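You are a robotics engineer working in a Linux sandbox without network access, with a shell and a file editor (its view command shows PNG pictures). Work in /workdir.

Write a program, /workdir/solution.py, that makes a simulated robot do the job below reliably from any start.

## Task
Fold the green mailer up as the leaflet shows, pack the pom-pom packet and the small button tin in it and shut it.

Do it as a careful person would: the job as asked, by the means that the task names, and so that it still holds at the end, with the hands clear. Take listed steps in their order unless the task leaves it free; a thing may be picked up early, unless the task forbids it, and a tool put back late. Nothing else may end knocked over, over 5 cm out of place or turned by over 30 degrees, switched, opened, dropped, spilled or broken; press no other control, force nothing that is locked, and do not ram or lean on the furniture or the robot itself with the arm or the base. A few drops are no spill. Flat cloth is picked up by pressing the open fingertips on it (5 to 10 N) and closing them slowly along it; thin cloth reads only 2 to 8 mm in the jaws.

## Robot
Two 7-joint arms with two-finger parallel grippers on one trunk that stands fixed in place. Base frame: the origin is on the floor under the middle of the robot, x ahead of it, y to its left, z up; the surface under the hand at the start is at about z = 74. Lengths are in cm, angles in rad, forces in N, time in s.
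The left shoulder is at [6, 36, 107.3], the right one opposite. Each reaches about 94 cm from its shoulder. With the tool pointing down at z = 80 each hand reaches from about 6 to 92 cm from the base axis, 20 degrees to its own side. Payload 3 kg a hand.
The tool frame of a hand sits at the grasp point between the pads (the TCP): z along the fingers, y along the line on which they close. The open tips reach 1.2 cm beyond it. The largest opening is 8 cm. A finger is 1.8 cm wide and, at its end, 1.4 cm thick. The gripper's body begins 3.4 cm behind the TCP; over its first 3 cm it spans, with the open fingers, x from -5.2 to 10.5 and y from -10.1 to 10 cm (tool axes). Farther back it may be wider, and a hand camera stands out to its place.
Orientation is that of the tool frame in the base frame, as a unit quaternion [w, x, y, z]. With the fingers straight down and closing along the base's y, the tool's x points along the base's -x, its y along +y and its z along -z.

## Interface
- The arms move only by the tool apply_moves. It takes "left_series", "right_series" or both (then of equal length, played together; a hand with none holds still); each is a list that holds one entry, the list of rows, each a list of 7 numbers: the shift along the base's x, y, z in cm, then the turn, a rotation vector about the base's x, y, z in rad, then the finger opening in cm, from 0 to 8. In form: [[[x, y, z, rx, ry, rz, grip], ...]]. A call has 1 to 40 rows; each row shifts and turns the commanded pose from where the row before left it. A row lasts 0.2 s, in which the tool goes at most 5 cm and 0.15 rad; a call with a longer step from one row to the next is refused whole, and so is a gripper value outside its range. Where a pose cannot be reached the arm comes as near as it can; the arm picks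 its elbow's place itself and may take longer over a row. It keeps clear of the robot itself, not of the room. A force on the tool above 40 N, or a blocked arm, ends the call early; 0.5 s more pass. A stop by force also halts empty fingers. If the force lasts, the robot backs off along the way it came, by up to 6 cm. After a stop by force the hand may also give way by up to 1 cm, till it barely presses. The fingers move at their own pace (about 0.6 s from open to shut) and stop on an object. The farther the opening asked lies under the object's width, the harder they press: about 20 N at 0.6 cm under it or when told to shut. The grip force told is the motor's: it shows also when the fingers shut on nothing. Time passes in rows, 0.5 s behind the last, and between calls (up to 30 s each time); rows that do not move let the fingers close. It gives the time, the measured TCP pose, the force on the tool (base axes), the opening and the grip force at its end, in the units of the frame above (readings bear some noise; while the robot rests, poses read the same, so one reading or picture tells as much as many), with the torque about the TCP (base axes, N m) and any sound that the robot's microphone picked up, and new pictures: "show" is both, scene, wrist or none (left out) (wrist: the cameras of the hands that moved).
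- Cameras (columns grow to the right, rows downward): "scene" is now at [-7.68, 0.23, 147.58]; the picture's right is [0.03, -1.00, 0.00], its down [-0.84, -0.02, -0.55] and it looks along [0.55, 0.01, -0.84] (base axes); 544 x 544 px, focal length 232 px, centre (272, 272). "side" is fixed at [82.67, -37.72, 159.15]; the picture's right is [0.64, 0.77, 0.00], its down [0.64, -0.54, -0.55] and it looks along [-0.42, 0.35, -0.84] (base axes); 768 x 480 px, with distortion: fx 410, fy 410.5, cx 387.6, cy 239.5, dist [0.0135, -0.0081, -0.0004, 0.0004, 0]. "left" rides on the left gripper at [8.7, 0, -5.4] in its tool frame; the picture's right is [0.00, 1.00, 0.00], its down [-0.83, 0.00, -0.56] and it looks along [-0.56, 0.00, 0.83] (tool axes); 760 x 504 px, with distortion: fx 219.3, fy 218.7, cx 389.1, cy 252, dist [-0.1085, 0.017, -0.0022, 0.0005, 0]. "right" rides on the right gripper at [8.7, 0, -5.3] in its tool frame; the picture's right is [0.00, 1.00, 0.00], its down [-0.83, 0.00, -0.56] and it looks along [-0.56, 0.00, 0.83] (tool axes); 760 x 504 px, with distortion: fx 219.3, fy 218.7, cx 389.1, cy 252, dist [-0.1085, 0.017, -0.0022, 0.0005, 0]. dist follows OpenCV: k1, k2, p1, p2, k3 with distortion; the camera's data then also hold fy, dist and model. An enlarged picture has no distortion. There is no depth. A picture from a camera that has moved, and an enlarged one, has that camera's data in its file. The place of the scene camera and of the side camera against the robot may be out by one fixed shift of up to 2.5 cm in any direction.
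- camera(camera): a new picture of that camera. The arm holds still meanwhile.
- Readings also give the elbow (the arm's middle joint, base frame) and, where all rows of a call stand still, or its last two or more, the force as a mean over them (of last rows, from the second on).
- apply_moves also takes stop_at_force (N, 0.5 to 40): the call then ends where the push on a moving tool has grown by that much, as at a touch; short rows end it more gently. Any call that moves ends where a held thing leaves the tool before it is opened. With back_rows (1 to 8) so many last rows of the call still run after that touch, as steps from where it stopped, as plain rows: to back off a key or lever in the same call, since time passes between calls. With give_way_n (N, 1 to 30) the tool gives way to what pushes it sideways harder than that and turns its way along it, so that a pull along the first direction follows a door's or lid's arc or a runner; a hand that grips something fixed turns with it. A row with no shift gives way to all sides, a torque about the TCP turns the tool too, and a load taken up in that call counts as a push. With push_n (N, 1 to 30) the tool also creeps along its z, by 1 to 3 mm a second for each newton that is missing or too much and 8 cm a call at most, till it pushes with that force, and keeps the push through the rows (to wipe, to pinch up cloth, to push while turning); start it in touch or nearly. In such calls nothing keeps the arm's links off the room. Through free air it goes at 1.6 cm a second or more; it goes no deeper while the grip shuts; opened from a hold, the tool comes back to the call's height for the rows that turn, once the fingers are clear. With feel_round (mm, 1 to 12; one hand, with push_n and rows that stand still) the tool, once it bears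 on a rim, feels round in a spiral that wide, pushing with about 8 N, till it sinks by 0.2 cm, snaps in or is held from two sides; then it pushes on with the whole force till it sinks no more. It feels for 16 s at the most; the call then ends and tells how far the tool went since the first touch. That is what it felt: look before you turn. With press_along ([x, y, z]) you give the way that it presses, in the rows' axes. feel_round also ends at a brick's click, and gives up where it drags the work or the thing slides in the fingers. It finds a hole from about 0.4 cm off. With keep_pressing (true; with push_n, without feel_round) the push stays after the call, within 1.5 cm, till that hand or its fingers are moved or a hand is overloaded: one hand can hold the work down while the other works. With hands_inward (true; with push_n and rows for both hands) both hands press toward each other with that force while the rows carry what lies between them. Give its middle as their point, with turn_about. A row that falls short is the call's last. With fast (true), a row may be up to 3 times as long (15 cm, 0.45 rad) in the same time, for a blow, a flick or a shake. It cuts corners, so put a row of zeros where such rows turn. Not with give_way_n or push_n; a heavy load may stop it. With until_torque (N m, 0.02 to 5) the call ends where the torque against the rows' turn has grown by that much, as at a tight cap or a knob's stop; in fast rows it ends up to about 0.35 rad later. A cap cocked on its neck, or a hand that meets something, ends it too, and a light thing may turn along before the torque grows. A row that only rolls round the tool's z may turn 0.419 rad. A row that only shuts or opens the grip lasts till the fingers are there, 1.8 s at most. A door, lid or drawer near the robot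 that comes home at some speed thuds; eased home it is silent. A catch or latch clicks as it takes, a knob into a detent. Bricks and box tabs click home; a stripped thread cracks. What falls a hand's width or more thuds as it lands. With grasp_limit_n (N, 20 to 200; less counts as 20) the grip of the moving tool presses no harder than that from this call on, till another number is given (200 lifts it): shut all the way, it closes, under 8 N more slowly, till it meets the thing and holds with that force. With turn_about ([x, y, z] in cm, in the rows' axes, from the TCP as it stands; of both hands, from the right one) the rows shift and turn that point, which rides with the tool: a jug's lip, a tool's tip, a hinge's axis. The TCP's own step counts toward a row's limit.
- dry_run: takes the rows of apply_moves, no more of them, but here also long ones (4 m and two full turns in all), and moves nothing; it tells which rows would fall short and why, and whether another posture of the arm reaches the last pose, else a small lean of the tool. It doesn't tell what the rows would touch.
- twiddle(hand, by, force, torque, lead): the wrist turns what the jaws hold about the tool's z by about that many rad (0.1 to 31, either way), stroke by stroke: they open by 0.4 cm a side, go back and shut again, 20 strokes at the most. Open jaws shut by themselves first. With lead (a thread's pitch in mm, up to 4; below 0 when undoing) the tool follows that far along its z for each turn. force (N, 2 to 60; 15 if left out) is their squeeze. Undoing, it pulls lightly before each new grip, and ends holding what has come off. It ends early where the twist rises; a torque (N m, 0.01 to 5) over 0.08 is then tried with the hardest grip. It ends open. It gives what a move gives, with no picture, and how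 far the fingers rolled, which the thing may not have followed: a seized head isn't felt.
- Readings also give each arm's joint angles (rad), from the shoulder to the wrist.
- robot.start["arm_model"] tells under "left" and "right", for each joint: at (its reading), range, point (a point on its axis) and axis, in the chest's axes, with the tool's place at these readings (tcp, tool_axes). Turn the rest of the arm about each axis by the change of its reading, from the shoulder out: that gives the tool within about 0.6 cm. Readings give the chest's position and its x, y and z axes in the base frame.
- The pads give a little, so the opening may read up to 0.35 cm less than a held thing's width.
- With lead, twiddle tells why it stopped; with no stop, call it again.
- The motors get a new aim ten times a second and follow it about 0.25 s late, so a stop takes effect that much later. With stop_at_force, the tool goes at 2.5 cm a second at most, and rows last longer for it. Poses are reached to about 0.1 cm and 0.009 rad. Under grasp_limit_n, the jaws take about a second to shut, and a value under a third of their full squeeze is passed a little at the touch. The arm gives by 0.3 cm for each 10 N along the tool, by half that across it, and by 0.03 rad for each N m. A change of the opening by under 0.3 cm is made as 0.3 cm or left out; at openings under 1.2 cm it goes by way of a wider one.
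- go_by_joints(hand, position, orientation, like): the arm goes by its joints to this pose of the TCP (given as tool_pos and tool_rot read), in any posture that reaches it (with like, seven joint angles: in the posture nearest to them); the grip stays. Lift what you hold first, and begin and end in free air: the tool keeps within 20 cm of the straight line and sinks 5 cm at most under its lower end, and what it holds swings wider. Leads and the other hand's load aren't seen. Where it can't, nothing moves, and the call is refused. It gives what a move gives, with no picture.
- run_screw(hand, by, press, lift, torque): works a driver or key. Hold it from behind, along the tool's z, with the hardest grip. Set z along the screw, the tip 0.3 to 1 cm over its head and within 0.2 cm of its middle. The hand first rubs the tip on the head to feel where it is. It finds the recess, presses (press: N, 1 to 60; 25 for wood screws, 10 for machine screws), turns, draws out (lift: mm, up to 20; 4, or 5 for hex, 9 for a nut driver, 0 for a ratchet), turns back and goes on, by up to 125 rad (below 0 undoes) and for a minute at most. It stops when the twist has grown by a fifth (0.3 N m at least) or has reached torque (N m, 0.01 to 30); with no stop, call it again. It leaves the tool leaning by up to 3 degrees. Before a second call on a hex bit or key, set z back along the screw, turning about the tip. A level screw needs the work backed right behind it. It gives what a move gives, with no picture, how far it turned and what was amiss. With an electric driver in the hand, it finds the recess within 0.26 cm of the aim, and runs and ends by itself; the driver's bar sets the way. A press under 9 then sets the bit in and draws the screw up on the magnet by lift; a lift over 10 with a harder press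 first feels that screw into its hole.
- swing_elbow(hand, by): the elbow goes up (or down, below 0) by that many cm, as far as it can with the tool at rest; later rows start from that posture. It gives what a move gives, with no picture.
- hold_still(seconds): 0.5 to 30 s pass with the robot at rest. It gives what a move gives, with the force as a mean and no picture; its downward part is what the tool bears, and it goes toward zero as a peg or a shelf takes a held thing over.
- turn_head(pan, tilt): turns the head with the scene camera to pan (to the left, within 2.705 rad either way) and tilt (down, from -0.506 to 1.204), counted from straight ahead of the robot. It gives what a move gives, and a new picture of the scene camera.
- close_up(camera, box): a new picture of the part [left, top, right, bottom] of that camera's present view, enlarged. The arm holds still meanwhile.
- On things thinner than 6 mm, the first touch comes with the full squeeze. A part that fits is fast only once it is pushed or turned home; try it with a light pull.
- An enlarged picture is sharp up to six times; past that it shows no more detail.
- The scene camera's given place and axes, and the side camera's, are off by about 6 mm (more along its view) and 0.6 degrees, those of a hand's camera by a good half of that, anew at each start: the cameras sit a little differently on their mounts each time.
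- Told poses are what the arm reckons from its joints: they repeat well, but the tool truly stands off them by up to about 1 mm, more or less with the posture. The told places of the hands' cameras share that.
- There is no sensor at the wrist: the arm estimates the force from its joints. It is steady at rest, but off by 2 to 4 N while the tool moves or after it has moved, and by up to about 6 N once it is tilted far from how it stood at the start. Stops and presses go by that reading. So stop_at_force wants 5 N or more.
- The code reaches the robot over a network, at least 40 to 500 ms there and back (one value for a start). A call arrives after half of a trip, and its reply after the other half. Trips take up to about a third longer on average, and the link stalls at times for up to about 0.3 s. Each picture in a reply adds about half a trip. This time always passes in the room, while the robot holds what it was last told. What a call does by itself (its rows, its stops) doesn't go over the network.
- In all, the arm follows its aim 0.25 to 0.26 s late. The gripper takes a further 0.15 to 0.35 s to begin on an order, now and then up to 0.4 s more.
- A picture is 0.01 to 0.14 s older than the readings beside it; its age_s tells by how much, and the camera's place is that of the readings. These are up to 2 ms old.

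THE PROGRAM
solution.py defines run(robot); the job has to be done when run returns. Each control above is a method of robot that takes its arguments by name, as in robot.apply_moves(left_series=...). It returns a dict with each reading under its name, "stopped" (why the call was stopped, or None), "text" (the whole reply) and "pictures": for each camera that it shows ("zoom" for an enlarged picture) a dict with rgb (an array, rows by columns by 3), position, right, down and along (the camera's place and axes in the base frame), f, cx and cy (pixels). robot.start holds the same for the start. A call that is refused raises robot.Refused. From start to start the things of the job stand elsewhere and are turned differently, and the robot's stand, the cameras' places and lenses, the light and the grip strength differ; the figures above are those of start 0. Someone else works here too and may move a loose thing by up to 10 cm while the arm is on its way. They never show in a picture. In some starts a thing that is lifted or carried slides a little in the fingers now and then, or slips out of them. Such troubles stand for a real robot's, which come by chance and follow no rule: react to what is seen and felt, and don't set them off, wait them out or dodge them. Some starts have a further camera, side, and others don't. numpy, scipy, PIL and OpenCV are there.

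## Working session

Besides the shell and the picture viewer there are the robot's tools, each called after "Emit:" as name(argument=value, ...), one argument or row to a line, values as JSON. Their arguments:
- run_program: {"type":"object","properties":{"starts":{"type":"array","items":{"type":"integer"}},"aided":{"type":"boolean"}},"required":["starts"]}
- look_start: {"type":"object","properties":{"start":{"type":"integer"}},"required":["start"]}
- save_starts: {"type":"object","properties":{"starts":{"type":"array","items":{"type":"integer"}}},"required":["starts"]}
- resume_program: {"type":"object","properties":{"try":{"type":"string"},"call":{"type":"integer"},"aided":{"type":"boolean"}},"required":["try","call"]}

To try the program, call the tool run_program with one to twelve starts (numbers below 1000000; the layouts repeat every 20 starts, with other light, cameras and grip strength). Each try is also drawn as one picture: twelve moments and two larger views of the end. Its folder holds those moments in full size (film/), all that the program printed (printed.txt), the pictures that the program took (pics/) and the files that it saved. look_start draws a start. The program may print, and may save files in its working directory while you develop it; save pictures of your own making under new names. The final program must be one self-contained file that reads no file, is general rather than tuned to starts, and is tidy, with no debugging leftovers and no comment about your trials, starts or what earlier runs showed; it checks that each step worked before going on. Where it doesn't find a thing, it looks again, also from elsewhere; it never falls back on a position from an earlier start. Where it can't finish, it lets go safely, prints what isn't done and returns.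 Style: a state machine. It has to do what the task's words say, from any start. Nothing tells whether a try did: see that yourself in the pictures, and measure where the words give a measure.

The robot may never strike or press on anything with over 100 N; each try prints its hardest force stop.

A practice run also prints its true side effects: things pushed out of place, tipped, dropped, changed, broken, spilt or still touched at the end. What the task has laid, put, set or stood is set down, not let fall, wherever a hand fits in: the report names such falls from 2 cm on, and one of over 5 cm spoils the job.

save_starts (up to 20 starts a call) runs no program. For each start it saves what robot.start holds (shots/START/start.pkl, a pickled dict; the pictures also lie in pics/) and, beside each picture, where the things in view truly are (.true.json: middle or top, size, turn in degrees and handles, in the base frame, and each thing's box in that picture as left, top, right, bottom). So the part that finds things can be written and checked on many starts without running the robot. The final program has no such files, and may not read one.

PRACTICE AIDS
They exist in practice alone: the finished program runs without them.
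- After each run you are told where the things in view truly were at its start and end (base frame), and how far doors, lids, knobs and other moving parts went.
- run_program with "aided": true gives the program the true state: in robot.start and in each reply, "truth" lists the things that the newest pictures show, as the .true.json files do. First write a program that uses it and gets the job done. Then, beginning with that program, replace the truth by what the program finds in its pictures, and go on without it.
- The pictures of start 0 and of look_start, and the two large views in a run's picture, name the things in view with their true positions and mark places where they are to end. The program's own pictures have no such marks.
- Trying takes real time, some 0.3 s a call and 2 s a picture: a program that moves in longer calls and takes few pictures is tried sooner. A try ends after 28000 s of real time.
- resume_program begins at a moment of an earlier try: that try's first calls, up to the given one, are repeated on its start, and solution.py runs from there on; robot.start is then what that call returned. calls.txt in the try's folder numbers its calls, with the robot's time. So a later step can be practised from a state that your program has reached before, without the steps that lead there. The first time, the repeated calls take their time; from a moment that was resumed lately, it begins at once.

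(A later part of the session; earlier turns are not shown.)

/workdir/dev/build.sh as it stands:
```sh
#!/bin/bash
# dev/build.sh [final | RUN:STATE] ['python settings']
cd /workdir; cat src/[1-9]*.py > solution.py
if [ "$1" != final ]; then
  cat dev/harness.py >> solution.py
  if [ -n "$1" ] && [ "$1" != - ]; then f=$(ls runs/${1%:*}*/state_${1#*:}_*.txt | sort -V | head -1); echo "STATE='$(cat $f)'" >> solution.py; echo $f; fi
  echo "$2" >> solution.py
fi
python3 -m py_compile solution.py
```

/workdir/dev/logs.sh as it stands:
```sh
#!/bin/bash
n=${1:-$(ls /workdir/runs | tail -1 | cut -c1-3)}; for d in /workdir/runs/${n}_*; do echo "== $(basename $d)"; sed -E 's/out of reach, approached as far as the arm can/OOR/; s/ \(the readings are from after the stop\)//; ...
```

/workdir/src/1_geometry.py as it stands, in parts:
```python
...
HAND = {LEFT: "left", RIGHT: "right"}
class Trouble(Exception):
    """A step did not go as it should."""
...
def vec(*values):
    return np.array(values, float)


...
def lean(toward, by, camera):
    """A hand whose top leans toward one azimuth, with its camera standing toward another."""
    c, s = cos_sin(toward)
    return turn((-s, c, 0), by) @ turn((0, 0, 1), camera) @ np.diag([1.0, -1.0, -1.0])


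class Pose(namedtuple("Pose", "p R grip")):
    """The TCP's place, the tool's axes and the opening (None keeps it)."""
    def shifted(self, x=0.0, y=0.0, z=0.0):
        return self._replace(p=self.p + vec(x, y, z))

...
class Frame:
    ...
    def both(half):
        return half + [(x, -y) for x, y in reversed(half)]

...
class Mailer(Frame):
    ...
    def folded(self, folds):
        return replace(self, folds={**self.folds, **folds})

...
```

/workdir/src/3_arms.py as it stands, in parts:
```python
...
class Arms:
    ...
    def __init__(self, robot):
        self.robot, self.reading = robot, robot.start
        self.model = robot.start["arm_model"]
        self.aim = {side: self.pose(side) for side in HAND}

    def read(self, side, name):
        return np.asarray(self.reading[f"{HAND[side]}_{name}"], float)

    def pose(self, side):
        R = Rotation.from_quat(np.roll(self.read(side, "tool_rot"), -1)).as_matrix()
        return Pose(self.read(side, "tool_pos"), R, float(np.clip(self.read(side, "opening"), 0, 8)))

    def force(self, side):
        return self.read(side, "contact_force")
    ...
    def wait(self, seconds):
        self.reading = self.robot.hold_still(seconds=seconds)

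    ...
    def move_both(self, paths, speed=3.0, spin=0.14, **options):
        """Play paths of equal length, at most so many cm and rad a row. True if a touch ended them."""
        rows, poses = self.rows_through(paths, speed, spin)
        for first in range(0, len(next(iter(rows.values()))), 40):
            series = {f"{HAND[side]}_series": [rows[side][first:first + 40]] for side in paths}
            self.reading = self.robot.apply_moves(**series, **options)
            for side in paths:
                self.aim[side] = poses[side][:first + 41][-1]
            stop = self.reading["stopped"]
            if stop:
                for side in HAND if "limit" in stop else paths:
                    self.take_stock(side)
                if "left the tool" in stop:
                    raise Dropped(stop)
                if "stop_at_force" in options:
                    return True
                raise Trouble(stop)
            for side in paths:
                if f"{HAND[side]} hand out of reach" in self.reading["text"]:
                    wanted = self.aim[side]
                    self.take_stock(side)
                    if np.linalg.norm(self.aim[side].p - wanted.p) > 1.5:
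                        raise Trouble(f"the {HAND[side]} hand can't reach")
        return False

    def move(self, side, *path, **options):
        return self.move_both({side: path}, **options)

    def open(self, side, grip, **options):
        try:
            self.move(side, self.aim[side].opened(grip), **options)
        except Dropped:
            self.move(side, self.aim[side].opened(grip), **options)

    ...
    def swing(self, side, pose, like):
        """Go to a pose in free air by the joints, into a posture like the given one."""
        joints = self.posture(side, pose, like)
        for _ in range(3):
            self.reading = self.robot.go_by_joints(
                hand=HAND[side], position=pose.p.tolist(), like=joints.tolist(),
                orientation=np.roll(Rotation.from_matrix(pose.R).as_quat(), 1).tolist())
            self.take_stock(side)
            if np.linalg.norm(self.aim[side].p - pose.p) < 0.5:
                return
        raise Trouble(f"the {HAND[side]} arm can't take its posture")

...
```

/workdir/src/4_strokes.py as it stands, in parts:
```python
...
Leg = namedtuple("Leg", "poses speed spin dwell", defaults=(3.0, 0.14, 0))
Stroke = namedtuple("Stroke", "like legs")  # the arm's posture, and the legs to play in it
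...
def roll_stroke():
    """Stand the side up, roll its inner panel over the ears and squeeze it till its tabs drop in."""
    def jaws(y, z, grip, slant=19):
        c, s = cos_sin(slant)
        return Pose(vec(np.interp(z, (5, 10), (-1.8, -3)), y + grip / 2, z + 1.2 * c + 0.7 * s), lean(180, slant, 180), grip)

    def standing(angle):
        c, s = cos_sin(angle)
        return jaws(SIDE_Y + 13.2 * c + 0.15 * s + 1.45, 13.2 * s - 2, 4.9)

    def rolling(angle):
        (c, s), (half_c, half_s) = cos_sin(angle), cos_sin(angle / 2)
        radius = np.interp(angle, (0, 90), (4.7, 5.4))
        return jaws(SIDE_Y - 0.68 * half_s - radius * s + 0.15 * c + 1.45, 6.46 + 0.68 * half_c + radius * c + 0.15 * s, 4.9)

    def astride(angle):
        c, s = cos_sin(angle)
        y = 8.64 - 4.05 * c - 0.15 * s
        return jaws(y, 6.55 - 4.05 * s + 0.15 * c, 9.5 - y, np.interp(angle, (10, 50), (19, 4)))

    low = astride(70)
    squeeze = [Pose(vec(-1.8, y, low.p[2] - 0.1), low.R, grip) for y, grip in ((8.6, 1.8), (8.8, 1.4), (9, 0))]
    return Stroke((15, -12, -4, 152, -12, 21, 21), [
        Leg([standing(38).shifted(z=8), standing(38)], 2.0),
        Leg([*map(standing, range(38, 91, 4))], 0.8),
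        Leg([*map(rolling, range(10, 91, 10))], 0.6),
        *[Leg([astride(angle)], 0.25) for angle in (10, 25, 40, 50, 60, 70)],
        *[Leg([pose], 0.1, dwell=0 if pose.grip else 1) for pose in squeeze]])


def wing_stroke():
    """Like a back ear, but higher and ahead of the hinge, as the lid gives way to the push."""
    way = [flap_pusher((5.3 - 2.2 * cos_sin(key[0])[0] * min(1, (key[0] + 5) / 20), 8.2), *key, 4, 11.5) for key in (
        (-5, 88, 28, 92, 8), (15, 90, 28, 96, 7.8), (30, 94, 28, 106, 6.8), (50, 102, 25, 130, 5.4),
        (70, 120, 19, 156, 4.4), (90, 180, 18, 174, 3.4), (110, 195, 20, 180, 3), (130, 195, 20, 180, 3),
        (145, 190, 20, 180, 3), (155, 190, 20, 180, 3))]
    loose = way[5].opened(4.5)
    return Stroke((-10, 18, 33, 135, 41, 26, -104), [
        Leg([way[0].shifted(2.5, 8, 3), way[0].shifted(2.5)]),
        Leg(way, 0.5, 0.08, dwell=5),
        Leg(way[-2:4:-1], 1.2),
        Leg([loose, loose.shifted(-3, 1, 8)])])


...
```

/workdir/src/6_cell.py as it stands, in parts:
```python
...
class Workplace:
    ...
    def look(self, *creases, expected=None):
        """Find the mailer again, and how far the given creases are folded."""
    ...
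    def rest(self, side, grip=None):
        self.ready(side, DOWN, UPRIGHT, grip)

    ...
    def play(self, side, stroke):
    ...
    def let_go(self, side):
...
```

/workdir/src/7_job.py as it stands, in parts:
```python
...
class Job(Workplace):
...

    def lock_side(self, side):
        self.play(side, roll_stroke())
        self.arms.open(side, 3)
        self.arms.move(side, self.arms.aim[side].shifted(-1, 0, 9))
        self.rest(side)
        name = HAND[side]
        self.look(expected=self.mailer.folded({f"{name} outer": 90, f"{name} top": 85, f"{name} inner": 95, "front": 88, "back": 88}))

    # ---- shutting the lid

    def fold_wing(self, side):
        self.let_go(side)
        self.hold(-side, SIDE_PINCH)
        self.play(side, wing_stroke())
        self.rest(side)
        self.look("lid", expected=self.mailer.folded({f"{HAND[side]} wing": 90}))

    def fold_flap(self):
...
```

Emit:
resume_program(
  try="058_start28",
  call=284,
  aided=true,
)

```text
start 28: the program ran to its end; ended at 568 s after 14 calls; force stops 1, the hardest at 40 N; side effects: kit mailer front is still touched; kit mailer right side is still touched; kit mailer right inner is still touched; picture: runs/059_start28/film.png
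truly, at the start (base frame, cm): green mailer middle [52.5, 4.2, 74.1], turned -27.0 degrees; pom-pom packet middle [54.8, 38.3, 74.9], turned -125.0 degrees; green mailer inside top [52.7, 4.6, 74.3], turned -27.0 degrees; small button tin middle [45.7, -21.4, 74.9], turned 88.0 degrees; green mailer left lid wing middle [51.0, 24.5, 74.1], turned to 0.0 degrees (shut 90.0, open 0.0); green mailer lid middle [60.4, 19.8, 74.1], turned to -0.0 degrees (shut 90.0, open 0.0); green mailer tuck flap middle [64.1, 27.1, 74.1], turned to -0.0 degrees (shut 90.0, open 0.0); green mailer left back ear middle [46.2, 17.1, 74.1], turned to 0.0 degrees (shut 90.0, open 0.0); green mailer right front ear middle [58.9, -8.7, 74.1], turned to -0.0 degrees (shut 90.0, open 0.0); green mailer back wall middle [56.5, 12.1, 74.1], turned to -0.0 degrees (shut 90.0, open 0.0); green mailer right inner wall middle [69.8, -4.6, 74.1], turned to 0.0 degrees (shut 90.0, open 0.0); green mailer right wall top middle [66.8, -3.0, 74.1], turned to 0.0 degrees (shut 90.0, open 0.0); green mailer right outer wall middle [63.7, -1.4, 74.1], turned to -0.0 degrees (shut 90.0, open 0.0); green mailer right lid wing middle [69.8, 15.0, 74.1], turned to 0.0 degrees (shut 90.0, open 0.0); green mailer left outer wall middle [41.4, 9.8, 74.1], turned to -0.0 degrees (shut 90.0, open 0.0); green mailer left wall top middle [38.3, 11.4, 74.1], turned to -0.0 degrees (shut 90.0, open 0.0)
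truly, at the end (base frame, cm): green mailer middle [52.5, 0.0, 74.2], turned -89.0 degrees; pom-pom packet middle [54.8, 38.3, 74.9], turned -125.0 degrees; green mailer inside top [52.9, 0.0, 74.3], turned -89.0 degrees; small button tin middle [57.0, -33.6, 74.9], turned 89.0 degrees; green mailer right front ear middle [49.5, -9.1, 77.2], turned to 89.6 degrees (shut 90.0, open 0.0); green mailer right inner wall middle [52.6, -8.7, 77.6], turned to 110.5 degrees (shut 90.0, open 0.0); green mailer right outer wall middle [52.6, -9.4, 77.3], turned to 90.0 degrees (shut 90.0, open 0.0); green mailer right wall top middle [52.6, -9.0, 80.6], turned to 69.5 degrees (shut 90.0, open 0.0); green mailer left front ear middle [49.2, 9.4, 77.2], turned to 79.8 degrees (shut 90.0, open 0.0); green mailer right back ear middle [56.0, -9.0, 77.3], turned to 89.6 degrees (shut 90.0, open 0.0); green mailer front wall middle [46.8, -0.1, 77.3], turned to 89.3 degrees (shut 90.0, open 0.0); green mailer left back ear middle [55.7, 9.0, 77.3], turned to 89.5 degrees (shut 90.0, open 0.0); green mailer left outer wall middle [52.4, 12.5, 74.2], turned to 0.3 degrees (shut 90.0, open 0.0); green mailer right lid wing middle [59.0, -10.5, 86.0], turned to 0.0 degrees (shut 90.0, open 0.0); green mailer back wall middle [58.4, 0.1, 77.3], turned to 86.3 degrees (shut 90.0, open 0.0); green mailer left wall top middle [52.3, 16.0, 74.2], turned to -0.1 degrees (shut 90.0, open 0.0)
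truly, parts that move: green mailer left lid wing turns from 90 (shut) to 0 (open) degrees: 0 at the start, -3.4 to 0.8 on the way, -1.4 at the end; green mailer lid turns from 90 (shut) to 0 (open) degrees: -0 at the start, -0 to 6.9 on the way, 0.9 at the end; green mailer tuck flap turns from 90 (shut) to 0 (open) degrees: -0 at the start, -0 to 5.3 on the way, 1.5 at the end; green mailer left back ear turns from 90 (shut) to 0 (open) degrees: 0 at the start, 0 to 89.8 on the way, 89.5 at the end; green mailer right front ear turns from 90 (shut) to 0 (open) degrees: -0 at the start, -0 to 90 on the way, 89.6 at the end; green mailer back wall turns from 90 (shut) to 0 (open) degrees: -0 at the start, -0 to 90.8 on the way, 86.3 at the end; green mailer right inner wall turns from 90 (shut) to 0 (open) degrees: 0 at the start, 0 to 110.5 on the way, 110.5 at the end; green mailer right wall top turns from 90 (shut) to 0 (open) degrees: 0 at the start, -0.2 to 98.4 on the way, 69.5 at the end
```

```bash
cd /workdir; dev/logs.sh | sed -E 's/ q\[[^]]*\]//; s/ (Lbe|Lfe|Lw|Rw|flap|lid|Lo|Lt|Li)=-?[0-9]+//g'
```

```text
== 059_start28
   #285 go_by r [ 52.53 -27.02  98.8 ] F[ 0 -1  0] g8.0 e-36 
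   #286 apply r [ 52.54 -26.93  98.8 ] F[0 0 0] g4.9 e-36 back=82 front=90 Rbe=93 Rfe=86 Ro=44
   #287 apply r [ 50.73 -23.87  81.43] F[ 0 -1 -1] g4.9 e-30 back=82 front=90 Rfe=86 Ro=44
   #288 apply r [ 49.8  -13.45  86.53] F[ 0 -2  1] g4.9 e-30 back=82 front=90 Rbe=93 Rfe=89 Ro=87 Rt=5 Ri=5
   #289 apply r [50.53 -7.46 82.43] F[-1  0  1] g4.9 e-26 back=82 front=89 Rbe=93 Rfe=90 Ro=90 Rt=75 Ri=12
   #290 apply r [50.79 -7.14 81.42] F[ 1 -2  3] g4.88 e-26 back=83 front=89 Rbe=94 Rfe=90 Ro=90 Rt=82 Ri=18
   #291 apply r [51.01 -7.31 80.32] F[-1  0  4] g4.58 e-27 back=84 front=89 Rbe=92 Rfe=90 Ro=90 Rt=88 Ri=27
   #292 apply r [51.02 -7.57 79.37] F[2 1 2] g4.1 e-28 back=85 front=90 Rbe=91 Rfe=90 Ro=90 Rt=95 Ri=35
   #293 apply r [51.03 -7.79 78.84] F[1 0 4] g3.38 e-29 back=86 front=89 Rbe=91 Rfe=90 Ro=90 Rt=98 Ri=42
   #294 apply r [51.01 -8.06 78.29] F[0 1 2] g3.02 e-29 back=86 front=89 Rbe=90 Rfe=90 Ro=90 Rt=98 Ri=53
   #295 apply r [51.03 -8.34 78.02] F[1 1 3] g2.45 e-29 back=86 front=89 Rbe=90 Rfe=90 Ro=90 Rt=98 Ri=62
   #296 apply r [51.01 -8.52 78.04] F[1 4 4] g1.95 e-29 back=86 front=89 Rbe=89 Rfe=89 Ro=89 Rt=89 Ri=75
   #297 apply r [51.   -8.73 78.12] F[2 4 5] g1.6 e-29 back=86 front=89 Rbe=90 Rfe=90 Ro=89 Rt=78 Ri=92
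  #298 STOP stopped in row 2 (left hand): the force on the tool passed its limit at 40 N (the readings are from after the 
   #298 apply r [50.94 -9.07 78.18] F[ 0  1 -1] g0.9 e-29 back=86 front=89 Rbe=90 Rfe=90 Ro=90 Rt=70 Ri=110
  !! Trouble stopped in row 2 (left hand): the force on the tool passed its limit at 40 N; the play:992 move:983 move:518 move_both:508
13 [284] lock the right side wall t=568 F6 e36 m22r4 (52.7,-0.2,0.3) err(0.2,-0.2,-0.7) back=86 front=89 Rbe=90 Rfe=90 Ro=90 Rt=70 Ri=110 
```

```bash
cd /workdir; python3 - <<'E'
p='src/4_strokes.py'; s=open(p).read()
a=s.index("    low = astride(70)"); b=s.index("def wing_stroke")
s=s[:a]+'''    return Stroke((15, -12, -4, 152, -12, 21, 21), [
        Leg([standing(38).shifted(z=8), standing(38)], 2.0),
        Leg([*map(standing, range(38, 91, 4))], 0.8),
        Leg([*map(rolling, range(10, 91, 10))], 0.6),
        *[Leg([astride(angle)], 0.25) for angle in (10, 25, 40, 50, 60, 70)]])


def side_jaws(y, z, grip):
    return Pose(vec(-1.8, y, z), lean(180, 4, 180), grip)


'''+s[b:]
s=s.replace('"""Stand the side up, roll its inner panel over the ears and squeeze it till its tabs drop in."""','"""Stand the side up and roll its inner panel over the ears, ending with the jaws astride both."""')
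open(p,'w').write(s)
p='src/7_job.py'; s=open(p).read()
s=s.replace("""        self.play(side, roll_stroke())
        self.arms.open(side, 3)
""","""        self.play(side, roll_stroke())
        self.arms.open(-side, 1.3)
        self.play(side, Stroke(None, [Leg([side_jaws(y, z, grip)], 0.1) for y, z, grip in (
            (8.6, 4.05, 1.8), (8.8, 4.05, 1.4), (9, 4.05, 0), (9.2, 4.05, 1.3), (9.2, 3.7, 1.3), (9.2, 3.5, 1.3), (9.2, 3.3, 1.3), (9.2, 3.1, 1.3), (9.2, 4, 3))]))
""")
open(p,'w').write(s)
E
dev/build.sh 058:13 'UNTIL=13;PEEK=True;VERBOSE=True'
```

```text
runs/058_start28/state_13_284.txt
```

Emit:
resume_program(
  try="058_start28",
  call=284,
  aided=true,
)

```text
start 28: the program ran to its end; ended at 581 s after 24 calls; force stops 0; side effects: none; picture: runs/060_start28/film.png
truly, at the start (base frame, cm): green mailer middle [52.5, 4.2, 74.1], turned -27.0 degrees; pom-pom packet middle [54.8, 38.3, 74.9], turned -125.0 degrees; green mailer inside top [52.7, 4.6, 74.3], turned -27.0 degrees; small button tin middle [45.7, -21.4, 74.9], turned 88.0 degrees; green mailer left lid wing middle [51.0, 24.5, 74.1], turned to 0.0 degrees (shut 90.0, open 0.0); green mailer lid middle [60.4, 19.8, 74.1], turned to -0.0 degrees (shut 90.0, open 0.0); green mailer tuck flap middle [64.1, 27.1, 74.1], turned to -0.0 degrees (shut 90.0, open 0.0); green mailer left back ear middle [46.2, 17.1, 74.1], turned to 0.0 degrees (shut 90.0, open 0.0); green mailer right front ear middle [58.9, -8.7, 74.1], turned to -0.0 degrees (shut 90.0, open 0.0); green mailer back wall middle [56.5, 12.1, 74.1], turned to -0.0 degrees (shut 90.0, open 0.0); green mailer right inner wall middle [69.8, -4.6, 74.1], turned to 0.0 degrees (shut 90.0, open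 0.0); green mailer right wall top middle [66.8, -3.0, 74.1], turned to 0.0 degrees (shut 90.0, open 0.0); green mailer right outer wall middle [63.7, -1.4, 74.1], turned to -0.0 degrees (shut 90.0, open 0.0); green mailer right lid wing middle [69.8, 15.0, 74.1], turned to 0.0 degrees (shut 90.0, open 0.0); green mailer left outer wall middle [41.4, 9.8, 74.1], turned to -0.0 degrees (shut 90.0, open 0.0); green mailer left wall top middle [38.3, 11.4, 74.1], turned to -0.0 degrees (shut 90.0, open 0.0)
truly, at the end (base frame, cm): green mailer middle [52.6, -0.2, 74.1], turned -89.0 degrees; pom-pom packet middle [54.8, 38.3, 74.9], turned -125.0 degrees; green mailer inside top [53.0, -0.2, 74.3], turned -89.0 degrees; small button tin middle [57.0, -33.6, 74.9], turned 89.0 degrees; green mailer left front ear middle [49.2, 9.2, 77.3], turned to 79.4 degrees (shut 90.0, open 0.0); green mailer front wall middle [46.8, -0.2, 77.3], turned to 87.9 degrees (shut 90.0, open 0.0); green mailer left back ear middle [55.7, 8.9, 77.2], turned to 89.1 degrees (shut 90.0, open 0.0); green mailer left outer wall middle [52.4, 12.3, 74.2], turned to 0.2 degrees (shut 90.0, open 0.0); green mailer left wall top middle [52.4, 15.8, 74.2], turned to -0.1 degrees (shut 90.0, open 0.0); green mailer left lid wing middle [58.5, 10.4, 86.0], turned to -1.3 degrees (shut 90.0, open 0.0); green mailer back wall middle [58.3, -0.1, 77.3], turned to 88.0 degrees (shut 90.0, open 0.0); green mailer lid middle [58.6, -0.1, 85.9], turned to 0.8 degrees (shut 90.0, open 0.0); green mailer left inner wall middle [52.4, 19.2, 74.2], turned to 0.0 degrees (shut 90.0, open 0.0); green mailer right front ear middle [49.4, -9.2, 77.3], turned to 89.5 degrees (shut 90.0, open 0.0); green mailer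 right inner wall middle [52.7, -8.8, 77.5], turned to 98.0 degrees (shut 90.0, open 0.0); green mailer right wall top middle [52.7, -9.2, 80.5], turned to 81.3 degrees (shut 90.0, open 0.0)
truly, parts that move: green mailer left lid wing turns from 90 (shut) to 0 (open) degrees: 0 at the start, -1.4 to 0 on the way, -1.3 at the end; green mailer lid turns from 90 (shut) to 0 (open) degrees: -0 at the start, -0 to 0.9 on the way, 0.8 at the end; green mailer tuck flap turns from 90 (shut) to 0 (open) degrees: -0 at the start, -0 to -0 on the way, -0 at the end; green mailer left back ear turns from 90 (shut) to 0 (open) degrees: 0 at the start, 0 to 89.6 on the way, 89.1 at the end; green mailer right front ear turns from 90 (shut) to 0 (open) degrees: -0 at the start, -0 to 90 on the way, 89.5 at the end; green mailer back wall turns from 90 (shut) to 0 (open) degrees: -0 at the start, -0 to 88 on the way, 88 at the end; green mailer right inner wall turns from 90 (shut) to 0 (open) degrees: 0 at the start, 0 to 109.7 on the way, 98 at the end; green mailer right wall top turns from 90 (shut) to 0 (open) degrees: 0 at the start, 0 to 99.2 on the way, 81.3 at the end
```

```bash
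cd /workdir; dev/logs.sh | sed -E 's/ q\[[^]]*\]//; s/ (Lbe|Lfe|Lw|Rw|flap|lid|Lo|Lt|Li)=-?[0-9]+//g' | tail -n +11
```

```text
   #294 apply r [50.99 -7.98 78.34] F[1 1 2] g3.0 e-29 back=86 front=89 Rbe=91 Rfe=90 Ro=90 Rt=99 Ri=50
   #295 apply r [51.03 -8.36 78.08] F[1 2 3] g2.42 e-29 back=86 front=89 Rbe=91 Rfe=90 Ro=90 Rt=99 Ri=60
   #296 apply l [46.75  6.53 80.26] F[-2  0  3] g1.27 e32 back=86 front=89 Rbe=90 Rfe=90 Ro=90 Rt=99 Ri=59
   #297 apply r [51.06 -8.65 78.06] F[0 0 3] g1.98 e-29 back=86 front=87 Rbe=89 Rfe=89 Ro=89 Rt=90 Ri=74
   #298 apply r [51.09 -8.8  78.1 ] F[0 2 5] g1.73 e-29 back=86 front=86 Rbe=90 Rfe=90 Ro=90 Rt=81 Ri=86
   #299 apply r [51.03 -9.08 78.14] F[-1  0  6] g0.9 e-29 back=86 front=86 Rbe=90 Rfe=90 Ro=90 Rt=70 Ri=110
   #300 apply r [51.03 -9.24 77.95] F[1 0 0] g1.3 e-29 back=86 front=86 Rbe=90 Rfe=90 Ro=90 Rt=78 Ri=101
   #301 apply r [51.05 -9.3  77.63] F[1 0 0] g1.3 e-29 back=86 front=86 Rbe=90 Rfe=90 Ro=90 Rt=79 Ri=100
   #302 apply r [51.04 -9.28 77.41] F[ 1 -1  0] g1.3 e-29 back=86 front=86 Rbe=90 Rfe=90 Ro=90 Rt=79 Ri=100
  #303 NOTE heard: click, click
   #303 apply r [51.06 -9.25 77.37] F[ 0 -1  5] g1.3 e-29 back=88 front=88 Rbe=90 Rfe=90 Ro=90 Rt=81 Ri=98
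   #304 apply r [51.06 -9.25 77.37] F[-1 -1  9] g1.3 e-29 back=88 front=88 Rbe=90 Rfe=90 Ro=90 Rt=81 Ri=98
   #305 apply r [50.99 -9.32 77.88] F[ 2  0 -1] g3.0 e-29 back=88 front=88 Rbe=90 Rfe=90 Ro=90 Rt=81 Ri=98
   #306 apply r [50.02 -9.37 86.93] F[ 0 -1  0] g3.0 e-31 back=88 front=88 Rbe=90 Rfe=90 Ro=90 Rt=81 Ri=98
   #307 go_by r [ 47.99 -27.07  97.99] F[1 0 0] g3.0 e-34 
13 [284] lock the right side wall t=581 F9 e36 m22r4 (52.9,-0.1,1.1) err(0.3,0.1,0.1) back=88 front=88 Rfe=90 Rt=81 Ri=98 
```

```bash
cd /workdir; python3 - <<'E'
p='src/7_job.py'; s=open(p).read()
a=s.index("    def lock_side("); b=s.index("    # ---- shutting the lid")
s=s[:a]+'''    def lock_side(self, side):
        """Roll the inner panel in, squeeze its tabs over their slots and press them in with the palm."""
        self.play(side, roll_stroke())
        self.arms.open(-side, 1.3)
        self.arms.clicks = 0
        for push in (3.1, 2.8):
            self.play(side, Stroke(None, [Leg([side_jaws(*key)], 0.1) for key in (
                (8.6, 4.05, 1.8), (8.8, 4.05, 1.4), (9, 4.05, 0), (9.2, 4.05, 1.3), (9.2, push, 1.3))]))
            if self.arms.clicks >= 2:
                break
        self.play(side, Stroke(None, [Leg([side_jaws(9.2, 4, 3)], 0.3), Leg([side_jaws(9.2, 13, 3).shifted(-1)])]))
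        self.rest(side)
        self.let_go(-side)
        name = HAND[side]
        self.look(expected=self.mailer.folded({f"{name} outer": 90, f"{name} top": 85, f"{name} inner": 95, "front": 88, "back": 88}))

'''+s[b:]
open(p,'w').write(s)
p='src/3_arms.py'; s=open(p).read()
s=s.replace("""        self.aim = {side: self.pose(side) for side in HAND}
""","""        self.aim = {side: self.pose(side) for side in HAND}
        self.clicks = 0

    def call(self, control, **arguments):
        try:
            self.reading = getattr(self.robot, control)(**arguments)
        except self.robot.Refused as refusal:
            raise Trouble(f"the robot refused a move: {refusal}") from None
        self.clicks += sum(line.count("click") for line in self.reading["text"].splitlines() if line.startswith("heard"))
""")
s=s.replace("self.reading = self.robot.hold_still(seconds=seconds)",'self.call("hold_still", seconds=seconds)')
s=s.replace("self.reading = self.robot.apply_moves(**series, **options)",'self.call("apply_moves", **series, **options)')
s=s.replace("""            self.reading = self.robot.go_by_joints(
                hand=HAND[side], position=pose.p.tolist(), like=joints.tolist(),
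                orientation=""","""            self.call("go_by_joints", hand=HAND[side], position=pose.p.tolist(), like=joints.tolist(),
                      orientation=""")
open(p,'w').write(s)
E
dev/build.sh 058:13 'LOOKS=True'
```

```text
runs/058_start28/state_13_284.txt
```

Emit:
resume_program(
  try="058_start28",
  call=284,
  aided=true,
)

```text
start 28: the program ran to its end; ended at 794 s after 144 calls; force stops 0; side effects: kit mailer right front ear is still touched; kit mailer right inner is still touched; kit mailer front is still touched; picture: runs/061_start28/film.png
truly, at the start (base frame, cm): green mailer middle [52.5, 4.2, 74.1], turned -27.0 degrees; pom-pom packet middle [54.8, 38.3, 74.9], turned -125.0 degrees; green mailer inside top [52.7, 4.6, 74.3], turned -27.0 degrees; small button tin middle [45.7, -21.4, 74.9], turned 88.0 degrees; green mailer left lid wing middle [51.0, 24.5, 74.1], turned to 0.0 degrees (shut 90.0, open 0.0); green mailer lid middle [60.4, 19.8, 74.1], turned to -0.0 degrees (shut 90.0, open 0.0); green mailer tuck flap middle [64.1, 27.1, 74.1], turned to -0.0 degrees (shut 90.0, open 0.0); green mailer left back ear middle [46.2, 17.1, 74.1], turned to 0.0 degrees (shut 90.0, open 0.0); green mailer right front ear middle [58.9, -8.7, 74.1], turned to -0.0 degrees (shut 90.0, open 0.0); green mailer back wall middle [56.5, 12.1, 74.1], turned to -0.0 degrees (shut 90.0, open 0.0); green mailer right inner wall middle [69.8, -4.6, 74.1], turned to 0.0 degrees (shut 90.0, open 0.0); green mailer right wall top middle [66.8, -3.0, 74.1], turned to 0.0 degrees (shut 90.0, open 0.0); green mailer right outer wall middle [63.7, -1.4, 74.1], turned to -0.0 degrees (shut 90.0, open 0.0);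 green mailer right lid wing middle [69.8, 15.0, 74.1], turned to 0.0 degrees (shut 90.0, open 0.0); green mailer left outer wall middle [41.4, 9.8, 74.1], turned to -0.0 degrees (shut 90.0, open 0.0); green mailer left wall top middle [38.3, 11.4, 74.1], turned to -0.0 degrees (shut 90.0, open 0.0)
truly, at the end (base frame, cm): green mailer middle [53.3, 2.0, 76.6], turned -83.0 degrees; pom-pom packet middle [53.1, 4.4, 78.4], turned -168.0 degrees; green mailer inside top [53.7, 2.1, 76.8], turned -83.0 degrees; small button tin middle [54.3, -2.4, 76.5], turned 97.0 degrees; green mailer right front ear middle [51.4, -8.2, 77.1], turned to 79.3 degrees (shut 90.0, open 0.0); green mailer right inner wall middle [55.0, -10.7, 78.1], turned to 30.1 degrees (shut 90.0, open 0.0); green mailer right outer wall middle [54.9, -10.0, 74.7], turned to 25.7 degrees (shut 90.0, open 0.0); green mailer right wall top middle [55.3, -12.9, 75.6], turned to 93.9 degrees (shut 90.0, open 0.0); green mailer right back ear middle [57.8, -7.0, 77.2], turned to 88.0 degrees (shut 90.0, open 0.0); green mailer right lid wing middle [58.5, -8.3, 86.0], turned to 94.1 degrees (shut 90.0, open 0.0); green mailer front wall middle [47.7, 0.5, 79.6], turned to 88.2 degrees (shut 90.0, open 0.0); green mailer back wall middle [59.2, 1.9, 79.7], turned to 88.2 degrees (shut 90.0, open 0.0); green mailer lid middle [59.8, -0.3, 88.0], turned to -0.8 degrees (shut 90.0, open 0.0); green mailer left inner wall middle [52.4, 9.4, 82.1], turned to 96.1 degrees (shut 90.0, open 0.0); green mailer tuck flap middle [60.4, -2.5, 96.0], turned to 1.2 degrees (shut 90.0, open 0.0); green mailer left wall top middle [52.4, 9.0, 85.2], turned to 83.2 degrees (shut 90.0, open 0.0)
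truly, parts that move: green mailer left lid wing turns from 90 (shut) to 0 (open) degrees: 0 at the start, -1.4 to 0 on the way, -1.2 at the end; green mailer lid turns from 90 (shut) to 0 (open) degrees: -0 at the start, -6.1 to 0.9 on the way, -0.8 at the end; green mailer tuck flap turns from 90 (shut) to 0 (open) degrees: -0 at the start, -0 to 1.3 on the way, 1.2 at the end; green mailer left back ear turns from 90 (shut) to 0 (open) degrees: 0 at the start, 0 to 90.3 on the way, 89.5 at the end; green mailer right front ear turns from 90 (shut) to 0 (open) degrees: -0 at the start, -0 to 90 on the way, 79.3 at the end; green mailer back wall turns from 90 (shut) to 0 (open) degrees: -0 at the start, -0 to 88.2 on the way, 88.2 at the end; green mailer right inner wall turns from 90 (shut) to 0 (open) degrees: 0 at the start, 0 to 112.6 on the way, 30.1 at the end; green mailer right wall top turns from 90 (shut) to 0 (open) degrees: 0 at the start, 0 to 99 on the way, 93.9 at the end
```

```bash
cd /workdir; dev/logs.sh
```

```text
== 061_start28
    #313 look (53.0,-0.4,1.6) err(0.4,0.0,0.6) q0.97 n304
13 [284] lock the right side wall t=596 F19 e36 m22r4 (53.0,-0.4,1.6) err(0.4,0.0,0.6) back=85 front=85 Lbe=89 Rbe=89 Lfe=79 Rfe=89 Ro=90 Rt=72 Ri=103 
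    #317 in_place True q0.98 n287 (53.0,-0.4,1.6) err(0.4,0.0,0.6)
    #331 look (53.4,0.1,3.1) err(0.3,0.5,1.1) q0.76 n139
14 [313] raise the left side wall t=635 F6 e33 m26l4 (53.4,0.1,3.1) err(0.3,0.5,1.1) back=85 front=89 Lbe=89 Rbe=89 Lfe=85 Rfe=89 Lo=44 Ro=85 Rt=59 Ri=75 
  #347 NOTE heard: click, click
    #355 look (53.7,-0.5,7.8) err(0.3,0.1,0.8) q0.82 n202
15 [331] lock the left side wall t=679 F8 e34 m22l4 (53.7,-0.5,7.8) err(0.3,0.1,0.8) back=88 front=88 Lbe=90 Rbe=88 Lfe=90 Rfe=85 Lo=90 Ro=52 Lt=82 Rt=54 Li=97 Ri=62 
    #356 look (53.7,-0.5,7.7) err(0.3,0.1,0.7) q0.82 n202
   held [-1.9   2.88] 1.51
16 [355] pack the pom-pom packet t=708 F3 e34 m25l7 (53.7,-0.5,7.7) err(0.4,0.1,0.7) back=88 front=88 Lbe=90 Rbe=88 Lfe=90 Rfe=85 Lo=90 Ro=51 Lt=82 Rt=54 Li=97 Ri=62 
    #379 look (53.7,-0.5,7.8) err(0.4,0.1,0.8) q0.81 n209
   held [-2.89 -2.97] -78.71
17 [378] pack the button tin t=735 F3 e36 m26l4 (53.7,-0.5,7.8) err(0.5,0.9,-1.2) back=88 front=88 Lbe=90 Rbe=88 Lfe=90 Rfe=84 Lo=90 Ro=43 Lt=82 Rt=56 Li=97 Ri=65 
    #405 in_place True q0.65 n95 (53.7,-0.5,7.8) err(0.5,0.9,-1.2)
    #418 look (53.3,-0.4,9.2) err(0.3,0.2,1.2) q0.70 n96 lid~-1
18 [401] fold the right wing t=776 F5 e34 m26l4 (53.3,-0.4,9.2) err(0.3,0.2,1.2) Rw=94 back=88 front=88 Lbe=90 Lfe=90 Rfe=84 Lo=90 Lt=83 Li=97 
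    #425 in_place True q0.95 n204 (53.3,-0.4,9.2) err(0.3,0.2,1.2)
  !! Trouble the fingers didn't close on the wall fold_wing:1300 hold:1031
19 [418] fold the left wing t=794 F23 e35 m0r5 (53.3,-0.4,9.2) err(-0.0,-2.4,2.2) tilt16 Rw=94 back=88 front=88 Rbe=88 Rfe=79 Ro=26 Lt=83 Rt=94 Li=96 Ri=30 
```

```bash
cd /workdir; python3 - <<'E'
p='src/7_job.py'; s=open(p).read()
s=s.replace("[Leg([side_jaws(*key)], 0.1) for key in (","[Leg([side_jaws(*key)], 0.1, dwell=1) for key in (")
open(p,'w').write(s)
p='src/3_arms.py'; s=open(p).read()
s=s.replace("""                        raise Trouble(f"the {HAND[side]} hand can't reach")
        return False
""","""                        raise Trouble(f"the {HAND[side]} hand can't reach")
        if any(abs(self.read(side, "opening") - self.aim[side].grip) > 0.3 and self.read(side, "grip_force") < 10
               for side in paths):
            self.wait(0.7)
        return False
""")
open(p,'w').write(s)
E
dev/build.sh 058:13 'LOOKS=True'
```

```text
runs/058_start28/state_13_284.txt
```

Emit:
resume_program(
  try="058_start28",
  call=284,
  aided=true,
)

```text
start 28: the program ran to its end; ended at 829 s after 164 calls; force stops 0; side effects: kit mailer right front ear is still touched; kit mailer right inner is still touched; kit mailer front is still touched; picture: runs/062_start28/film.png
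truly, at the start (base frame, cm): green mailer middle [52.5, 4.2, 74.1], turned -27.0 degrees; pom-pom packet middle [54.8, 38.3, 74.9], turned -125.0 degrees; green mailer inside top [52.7, 4.6, 74.3], turned -27.0 degrees; small button tin middle [45.7, -21.4, 74.9], turned 88.0 degrees; green mailer left lid wing middle [51.0, 24.5, 74.1], turned to 0.0 degrees (shut 90.0, open 0.0); green mailer lid middle [60.4, 19.8, 74.1], turned to -0.0 degrees (shut 90.0, open 0.0); green mailer tuck flap middle [64.1, 27.1, 74.1], turned to -0.0 degrees (shut 90.0, open 0.0); green mailer left back ear middle [46.2, 17.1, 74.1], turned to 0.0 degrees (shut 90.0, open 0.0); green mailer right front ear middle [58.9, -8.7, 74.1], turned to -0.0 degrees (shut 90.0, open 0.0); green mailer back wall middle [56.5, 12.1, 74.1], turned to -0.0 degrees (shut 90.0, open 0.0); green mailer right inner wall middle [69.8, -4.6, 74.1], turned to 0.0 degrees (shut 90.0, open 0.0); green mailer right wall top middle [66.8, -3.0, 74.1], turned to 0.0 degrees (shut 90.0, open 0.0); green mailer right outer wall middle [63.7, -1.4, 74.1], turned to -0.0 degrees (shut 90.0, open 0.0); green mailer right lid wing middle [69.8, 15.0, 74.1], turned to 0.0 degrees (shut 90.0, open 0.0); green mailer left outer wall middle [41.4, 9.8, 74.1], turned to -0.0 degrees (shut 90.0, open 0.0); green mailer left wall top middle [38.3, 11.4, 74.1], turned to -0.0 degrees (shut 90.0, open 0.0)
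truly, at the end (base frame, cm): green mailer middle [53.3, 0.4, 76.7], turned -84.0 degrees; pom-pom packet middle [53.4, 2.6, 78.4], turned -172.0 degrees; green mailer inside top [53.7, 0.4, 76.8], turned -84.0 degrees; small button tin middle [54.1, -4.0, 76.5], turned 89.0 degrees; green mailer right front ear middle [51.1, -9.7, 77.1], turned to 81.3 degrees (shut 90.0, open 0.0); green mailer right inner wall middle [54.7, -12.3, 78.1], turned to 28.6 degrees (shut 90.0, open 0.0); green mailer right outer wall middle [54.6, -11.6, 74.7], turned to 26.2 degrees (shut 90.0, open 0.0); green mailer right wall top middle [54.9, -14.6, 75.6], turned to 95.5 degrees (shut 90.0, open 0.0); green mailer right back ear middle [57.5, -8.8, 77.2], turned to 87.5 degrees (shut 90.0, open 0.0); green mailer right lid wing middle [58.3, -10.5, 85.9], turned to 83.9 degrees (shut 90.0, open 0.0); green mailer front wall middle [47.7, -1.1, 79.7], turned to 89.1 degrees (shut 90.0, open 0.0); green mailer back wall middle [59.1, 0.1, 79.7], turned to 88.2 degrees (shut 90.0, open 0.0); green mailer lid middle [59.7, -2.2, 88.0], turned to -1.1 degrees (shut 90.0, open 0.0); green mailer left inner wall middle [52.5, 7.8, 82.2], turned to 97.0 degrees (shut 90.0, open 0.0); green mailer left wall top middle [52.6, 7.3, 85.3], turned to 82.3 degrees (shut 90.0, open 0.0); green mailer tuck flap middle [60.3, -4.4, 96.0], turned to 1.0 degrees (shut 90.0, open 0.0)
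truly, parts that move: green mailer left lid wing turns from 90 (shut) to 0 (open) degrees: 0 at the start, -1.4 to 0 on the way, -1.1 at the end; green mailer lid turns from 90 (shut) to 0 (open) degrees: -0 at the start, -5.2 to 0.9 on the way, -1.1 at the end; green mailer tuck flap turns from 90 (shut) to 0 (open) degrees: -0 at the start, -0 to 1.3 on the way, 1 at the end; green mailer left back ear turns from 90 (shut) to 0 (open) degrees: 0 at the start, 0 to 90 on the way, 89.5 at the end; green mailer right front ear turns from 90 (shut) to 0 (open) degrees: -0 at the start, -0 to 90 on the way, 81.3 at the end; green mailer back wall turns from 90 (shut) to 0 (open) degrees: -0 at the start, -0 to 88.2 on the way, 88.2 at the end; green mailer right inner wall turns from 90 (shut) to 0 (open) degrees: 0 at the start, 0 to 111.2 on the way, 28.6 at the end; green mailer right wall top turns from 90 (shut) to 0 (open) degrees: 0 at the start, 0 to 99.1 on the way, 95.5 at the end
```

```bash
cd /workdir; dev/logs.sh
```

```text
== 062_start28
    #323 look (53.0,-0.4,1.9) err(0.4,0.1,0.9) q0.97 n295
13 [284] lock the right side wall t=610 F20 e36 m22r4 (53.0,-0.4,1.9) err(0.4,0.1,0.9) back=85 front=85 Lbe=89 Rbe=89 Lfe=79 Rfe=89 Ro=90 Rt=71 Ri=103 
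    #327 in_place True q0.98 n300 (53.0,-0.4,1.9) err(0.4,0.1,0.9)
    #341 look (53.5,-0.4,2.2) err(0.4,0.9,0.2) q0.67 n102
14 [323] raise the left side wall t=650 F6 e33 m26l4 (53.5,-0.4,2.2) err(0.4,0.9,0.2) back=85 front=90 Lbe=89 Rbe=88 Lfe=85 Rfe=89 Lo=41 Ro=83 Rt=54 Ri=74 
  #360 NOTE heard: click, click
    #370 look (53.3,-1.2,5.7) err(0.3,0.2,0.7) q0.81 n229
15 [341] lock the left side wall t=703 F12 e34 m22l4 (53.3,-1.2,5.7) err(0.3,0.2,0.7) back=88 front=88 Rbe=88 Lfe=90 Rfe=85 Lo=90 Ro=52 Lt=82 Rt=53 Li=97 Ri=64 
    #371 look (53.3,-1.3,5.9) err(0.3,0.1,0.9) q0.83 n236
   held [-1.81  2.96] 13.41
16 [370] pack the pom-pom packet t=732 F3 e34 m23l7 (53.3,-1.3,5.9) err(0.3,0.1,0.9) back=88 front=88 Rbe=88 Lfe=90 Rfe=85 Lo=90 Ro=51 Lt=82 Rt=53 Li=97 Ri=64 
    #394 look (53.3,-1.2,5.4) err(0.3,0.2,0.4) q0.82 n222
   held [-2.72 -2.95] 89.43
17 [393] pack the button tin t=759 F2 e36 m26l4 (53.3,-1.2,5.4) err(0.7,1.1,-0.6) back=88 front=88 Rbe=88 Lfe=90 Rfe=84 Lo=90 Ro=45 Lt=82 Rt=55 Li=97 Ri=64 
    #420 in_place False q0.47 n67 (53.3,-1.2,5.4) err(0.7,1.1,-0.6)
    #422 look (53.0,-2.2,6.1) err(0.4,0.1,0.1) q0.83 n202
    #425 in_place True q0.73 n111 (53.0,-2.2,6.1) err(0.4,0.1,0.1)
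    #438 look (53.1,-2.0,7.2) err(0.3,0.2,0.2) q0.72 n111 lid~-1
18 [416] fold the right wing t=811 F6 e34 m26l4 (53.1,-2.0,7.2) err(0.3,0.2,0.2) back=88 front=88 Lbe=90 Rbe=88 Lfe=90 Rfe=84 Lo=90 Lt=82 Li=98 
    #445 in_place True q0.95 n191 (53.1,-2.0,7.2) err(0.3,0.2,0.2)
  !! Trouble the fingers didn't close on the wall fold_wing:1303 hold:1034
19 [438] fold the left wing t=829 F27 e35 m0r5 (53.1,-2.0,7.2) err(-0.2,-2.4,1.2) tilt16 Rw=84 back=88 front=89 Rbe=88 Rfe=81 Ro=26 Lt=82 Rt=95 Li=97 Ri=29 
```

```bash
cd /workdir; dev/build.sh 058:13 'UNTIL=13;PEEK=True;VERBOSE=True'
```

```text
runs/058_start28/state_13_284.txt
```

Emit:
resume_program(
  try="058_start28",
  call=284,
  aided=true,
)

```text
start 28: the program ran to its end; ended at 611 s after 39 calls; force stops 0; side effects: none; picture: runs/063_start28/film.png
truly, at the start (base frame, cm): green mailer middle [52.5, 4.2, 74.1], turned -27.0 degrees; pom-pom packet middle [54.8, 38.3, 74.9], turned -125.0 degrees; green mailer inside top [52.7, 4.6, 74.3], turned -27.0 degrees; small button tin middle [45.7, -21.4, 74.9], turned 88.0 degrees; green mailer left lid wing middle [51.0, 24.5, 74.1], turned to 0.0 degrees (shut 90.0, open 0.0); green mailer lid middle [60.4, 19.8, 74.1], turned to -0.0 degrees (shut 90.0, open 0.0); green mailer tuck flap middle [64.1, 27.1, 74.1], turned to -0.0 degrees (shut 90.0, open 0.0); green mailer left back ear middle [46.2, 17.1, 74.1], turned to 0.0 degrees (shut 90.0, open 0.0); green mailer right front ear middle [58.9, -8.7, 74.1], turned to -0.0 degrees (shut 90.0, open 0.0); green mailer back wall middle [56.5, 12.1, 74.1], turned to -0.0 degrees (shut 90.0, open 0.0); green mailer right inner wall middle [69.8, -4.6, 74.1], turned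 to 0.0 degrees (shut 90.0, open 0.0); green mailer right wall top middle [66.8, -3.0, 74.1], turned to 0.0 degrees (shut 90.0, open 0.0); green mailer right outer wall middle [63.7, -1.4, 74.1], turned to -0.0 degrees (shut 90.0, open 0.0); green mailer right lid wing middle [69.8, 15.0, 74.1], turned to 0.0 degrees (shut 90.0, open 0.0); green mailer left outer wall middle [41.4, 9.8, 74.1], turned to -0.0 degrees (shut 90.0, open 0.0); green mailer left wall top middle [38.3, 11.4, 74.1], turned to -0.0 degrees (shut 90.0, open 0.0)
truly, at the end (base frame, cm): green mailer middle [52.6, -0.5, 74.1], turned -89.0 degrees; pom-pom packet middle [54.8, 38.3, 74.9], turned -125.0 degrees; green mailer inside top [53.0, -0.4, 74.3], turned -89.0 degrees; small button tin middle [57.0, -33.6, 74.9], turned 89.0 degrees; green mailer right lid wing middle [59.4, -10.9, 85.9], turned to 0.0 degrees (shut 90.0, open 0.0); green mailer left lid wing middle [59.2, 10.1, 85.9], turned to -1.3 degrees (shut 90.0, open 0.0); green mailer right wall top middle [52.7, -9.5, 80.6], turned to 71.5 degrees (shut 90.0, open 0.0); green mailer left inner wall middle [52.4, 19.0, 74.2], turned to 0.0 degrees (shut 90.0, open 0.0); green mailer left wall top middle [52.4, 15.5, 74.2], turned to -0.0 degrees (shut 90.0, open 0.0); green mailer right front ear middle [49.3, -9.5, 77.4], turned to 89.4 degrees (shut 90.0, open 0.0); green mailer right outer wall middle [52.7, -9.8, 77.3], turned to 89.5 degrees (shut 90.0, open 0.0); green mailer left front ear middle [49.0, 9.0, 77.4], turned to 79.0 degrees (shut 90.0, open 0.0); green mailer right inner wall middle [52.7, -8.9, 77.6], turned to 102.8 degrees (shut 90.0, open 0.0); green mailer right back ear middle [56.1, -9.4, 77.4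], turned to 89.4 degrees (shut 90.0, open 0.0); green mailer left outer wall middle [52.5, 12.0, 74.2], turned to 0.0 degrees (shut 90.0, open 0.0); green mailer left back ear middle [55.9, 8.6, 77.4], turned to 88.8 degrees (shut 90.0, open 0.0)
truly, parts that move: green mailer left lid wing turns from 90 (shut) to 0 (open) degrees: 0 at the start, -1.4 to 0 on the way, -1.3 at the end; green mailer lid turns from 90 (shut) to 0 (open) degrees: -0 at the start, -0 to 0.9 on the way, 0.5 at the end; green mailer tuck flap turns from 90 (shut) to 0 (open) degrees: -0 at the start, -0 to 1.3 on the way, 1.3 at the end; green mailer left back ear turns from 90 (shut) to 0 (open) degrees: 0 at the start, 0 to 89.6 on the way, 88.8 at the end; green mailer right front ear turns from 90 (shut) to 0 (open) degrees: -0 at the start, -0 to 90 on the way, 89.4 at the end; green mailer back wall turns from 90 (shut) to 0 (open) degrees: -0 at the start, -0 to 86.2 on the way, 84.8 at the end; green mailer right inner wall turns from 90 (shut) to 0 (open) degrees: 0 at the start, 0 to 113.2 on the way, 102.8 at the end; green mailer right wall top turns from 90 (shut) to 0 (open) degrees: 0 at the start, 0 to 99.2 on the way, 71.5 at the end
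```

```bash
cd /workdir; dev/logs.sh | sed -E 's/ q\[[^]]*\]//; s/ (Lbe|Lfe|Lw|Rw|flap|lid|Lo|Lt|Li)=-?[0-9]+//g' | grep -v hold_ | tail -n +11
```

```text
   #294 apply r [51.02 -8.09 78.39] F[2 0 3] g3.0 e-29 back=86 front=90 Rbe=90 Rfe=90 Ro=90 Rt=99 Ri=51
   #295 apply r [51.05 -8.38 78.09] F[2 2 3] g2.42 e-29 back=86 front=90 Rbe=90 Rfe=90 Ro=90 Rt=99 Ri=60
   #296 apply l [46.73  6.51 80.26] F[-2  0  3] g1.27 e32 back=86 front=89 Rbe=90 Rfe=90 Ro=90 Rt=99 Ri=59
   #297 apply r [51.07 -8.7  78.11] F[1 1 3] g2.0 e-29 back=86 front=87 Rbe=89 Rfe=89 Ro=89 Rt=92 Ri=71
   #299 apply r [51.1  -8.9  78.17] F[0 1 5] g1.75 e-29 back=86 front=86 Rbe=90 Rfe=90 Ro=90 Rt=82 Ri=84
   #301 apply r [51.01 -9.16 78.21] F[2 2 4] g0.9 e-29 back=86 front=86 Rbe=90 Rfe=90 Ro=90 Rt=67 Ri=113
   #303 apply r [51.09 -9.33 78.01] F[0 0 1] g1.4 e-29 back=85 front=85 Rbe=89 Rfe=89 Ro=89 Rt=72 Ri=101
   #305 apply r [51.14 -9.24 77.47] F[-1  0 11] g1.45 e-29 back=85 front=85 Rbe=90 Rfe=90 Ro=90 Rt=72 Ri=101
   #307 apply r [51.05 -8.71 77.93] F[ 1 -2 -2] g1.8 e-29 back=85 front=85 Rbe=89 Rfe=89 Ro=89 Rt=72 Ri=97
   #309 apply r [51.05 -8.94 77.94] F[ 1  0 -1] g1.45 e-29 back=85 front=85 Rbe=89 Rfe=89 Ro=89 Rt=72 Ri=101
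   #311 apply r [51.05 -9.18 77.99] F[ 1  0 -1] g0.9 e-29 back=85 front=85 Rbe=90 Rfe=90 Ro=90 Rt=69 Ri=111
   #313 apply r [51.06 -9.36 77.99] F[ 1  0 -1] g1.4 e-29 back=85 front=85 Rbe=89 Rfe=89 Ro=89 Rt=72 Ri=101
   #315 apply r [51.1  -9.28 77.47] F[-2 -4 17] g1.38 e-29 back=85 front=85 Rbe=89 Rfe=89 Ro=90 Rt=71 Ri=103
   #317 apply r [50.96 -9.4  77.88] F[ 1 -2  0] g2.98 e-29 back=85 front=85 Rbe=89 Rfe=89 Ro=90 Rt=72 Ri=103
   #318 apply r [50.   -9.38 86.87] F[1 0 0] g2.98 e-31 back=85 front=85 Rbe=89 Rfe=89 Ro=90 Rt=72 Ri=103
   #319 go_by r [ 48.   -27.06  98.06] F[2 0 0] g2.98 e-34 
   #320 apply l [46.74  6.51 80.26] F[-2  0  2] g2.98 e32 back=85 front=85 Rfe=89 Rt=72 Ri=103
   #321 apply l [46.1  11.57 88.96] F[ 0 -2  1] g2.98 e33 back=85 front=85 Rt=72
   #322 go_by l [48.01 26.98 98.03] F[0 0 0] g2.98 e34 
13 [284] lock the right side wall t=611 F18 e36 m22r4 (53.1,-0.4,1.9) err(0.5,0.1,0.9) back=85 front=85 Rbe=89 Rfe=89 Ro=90 Rt=72 Ri=103 
```

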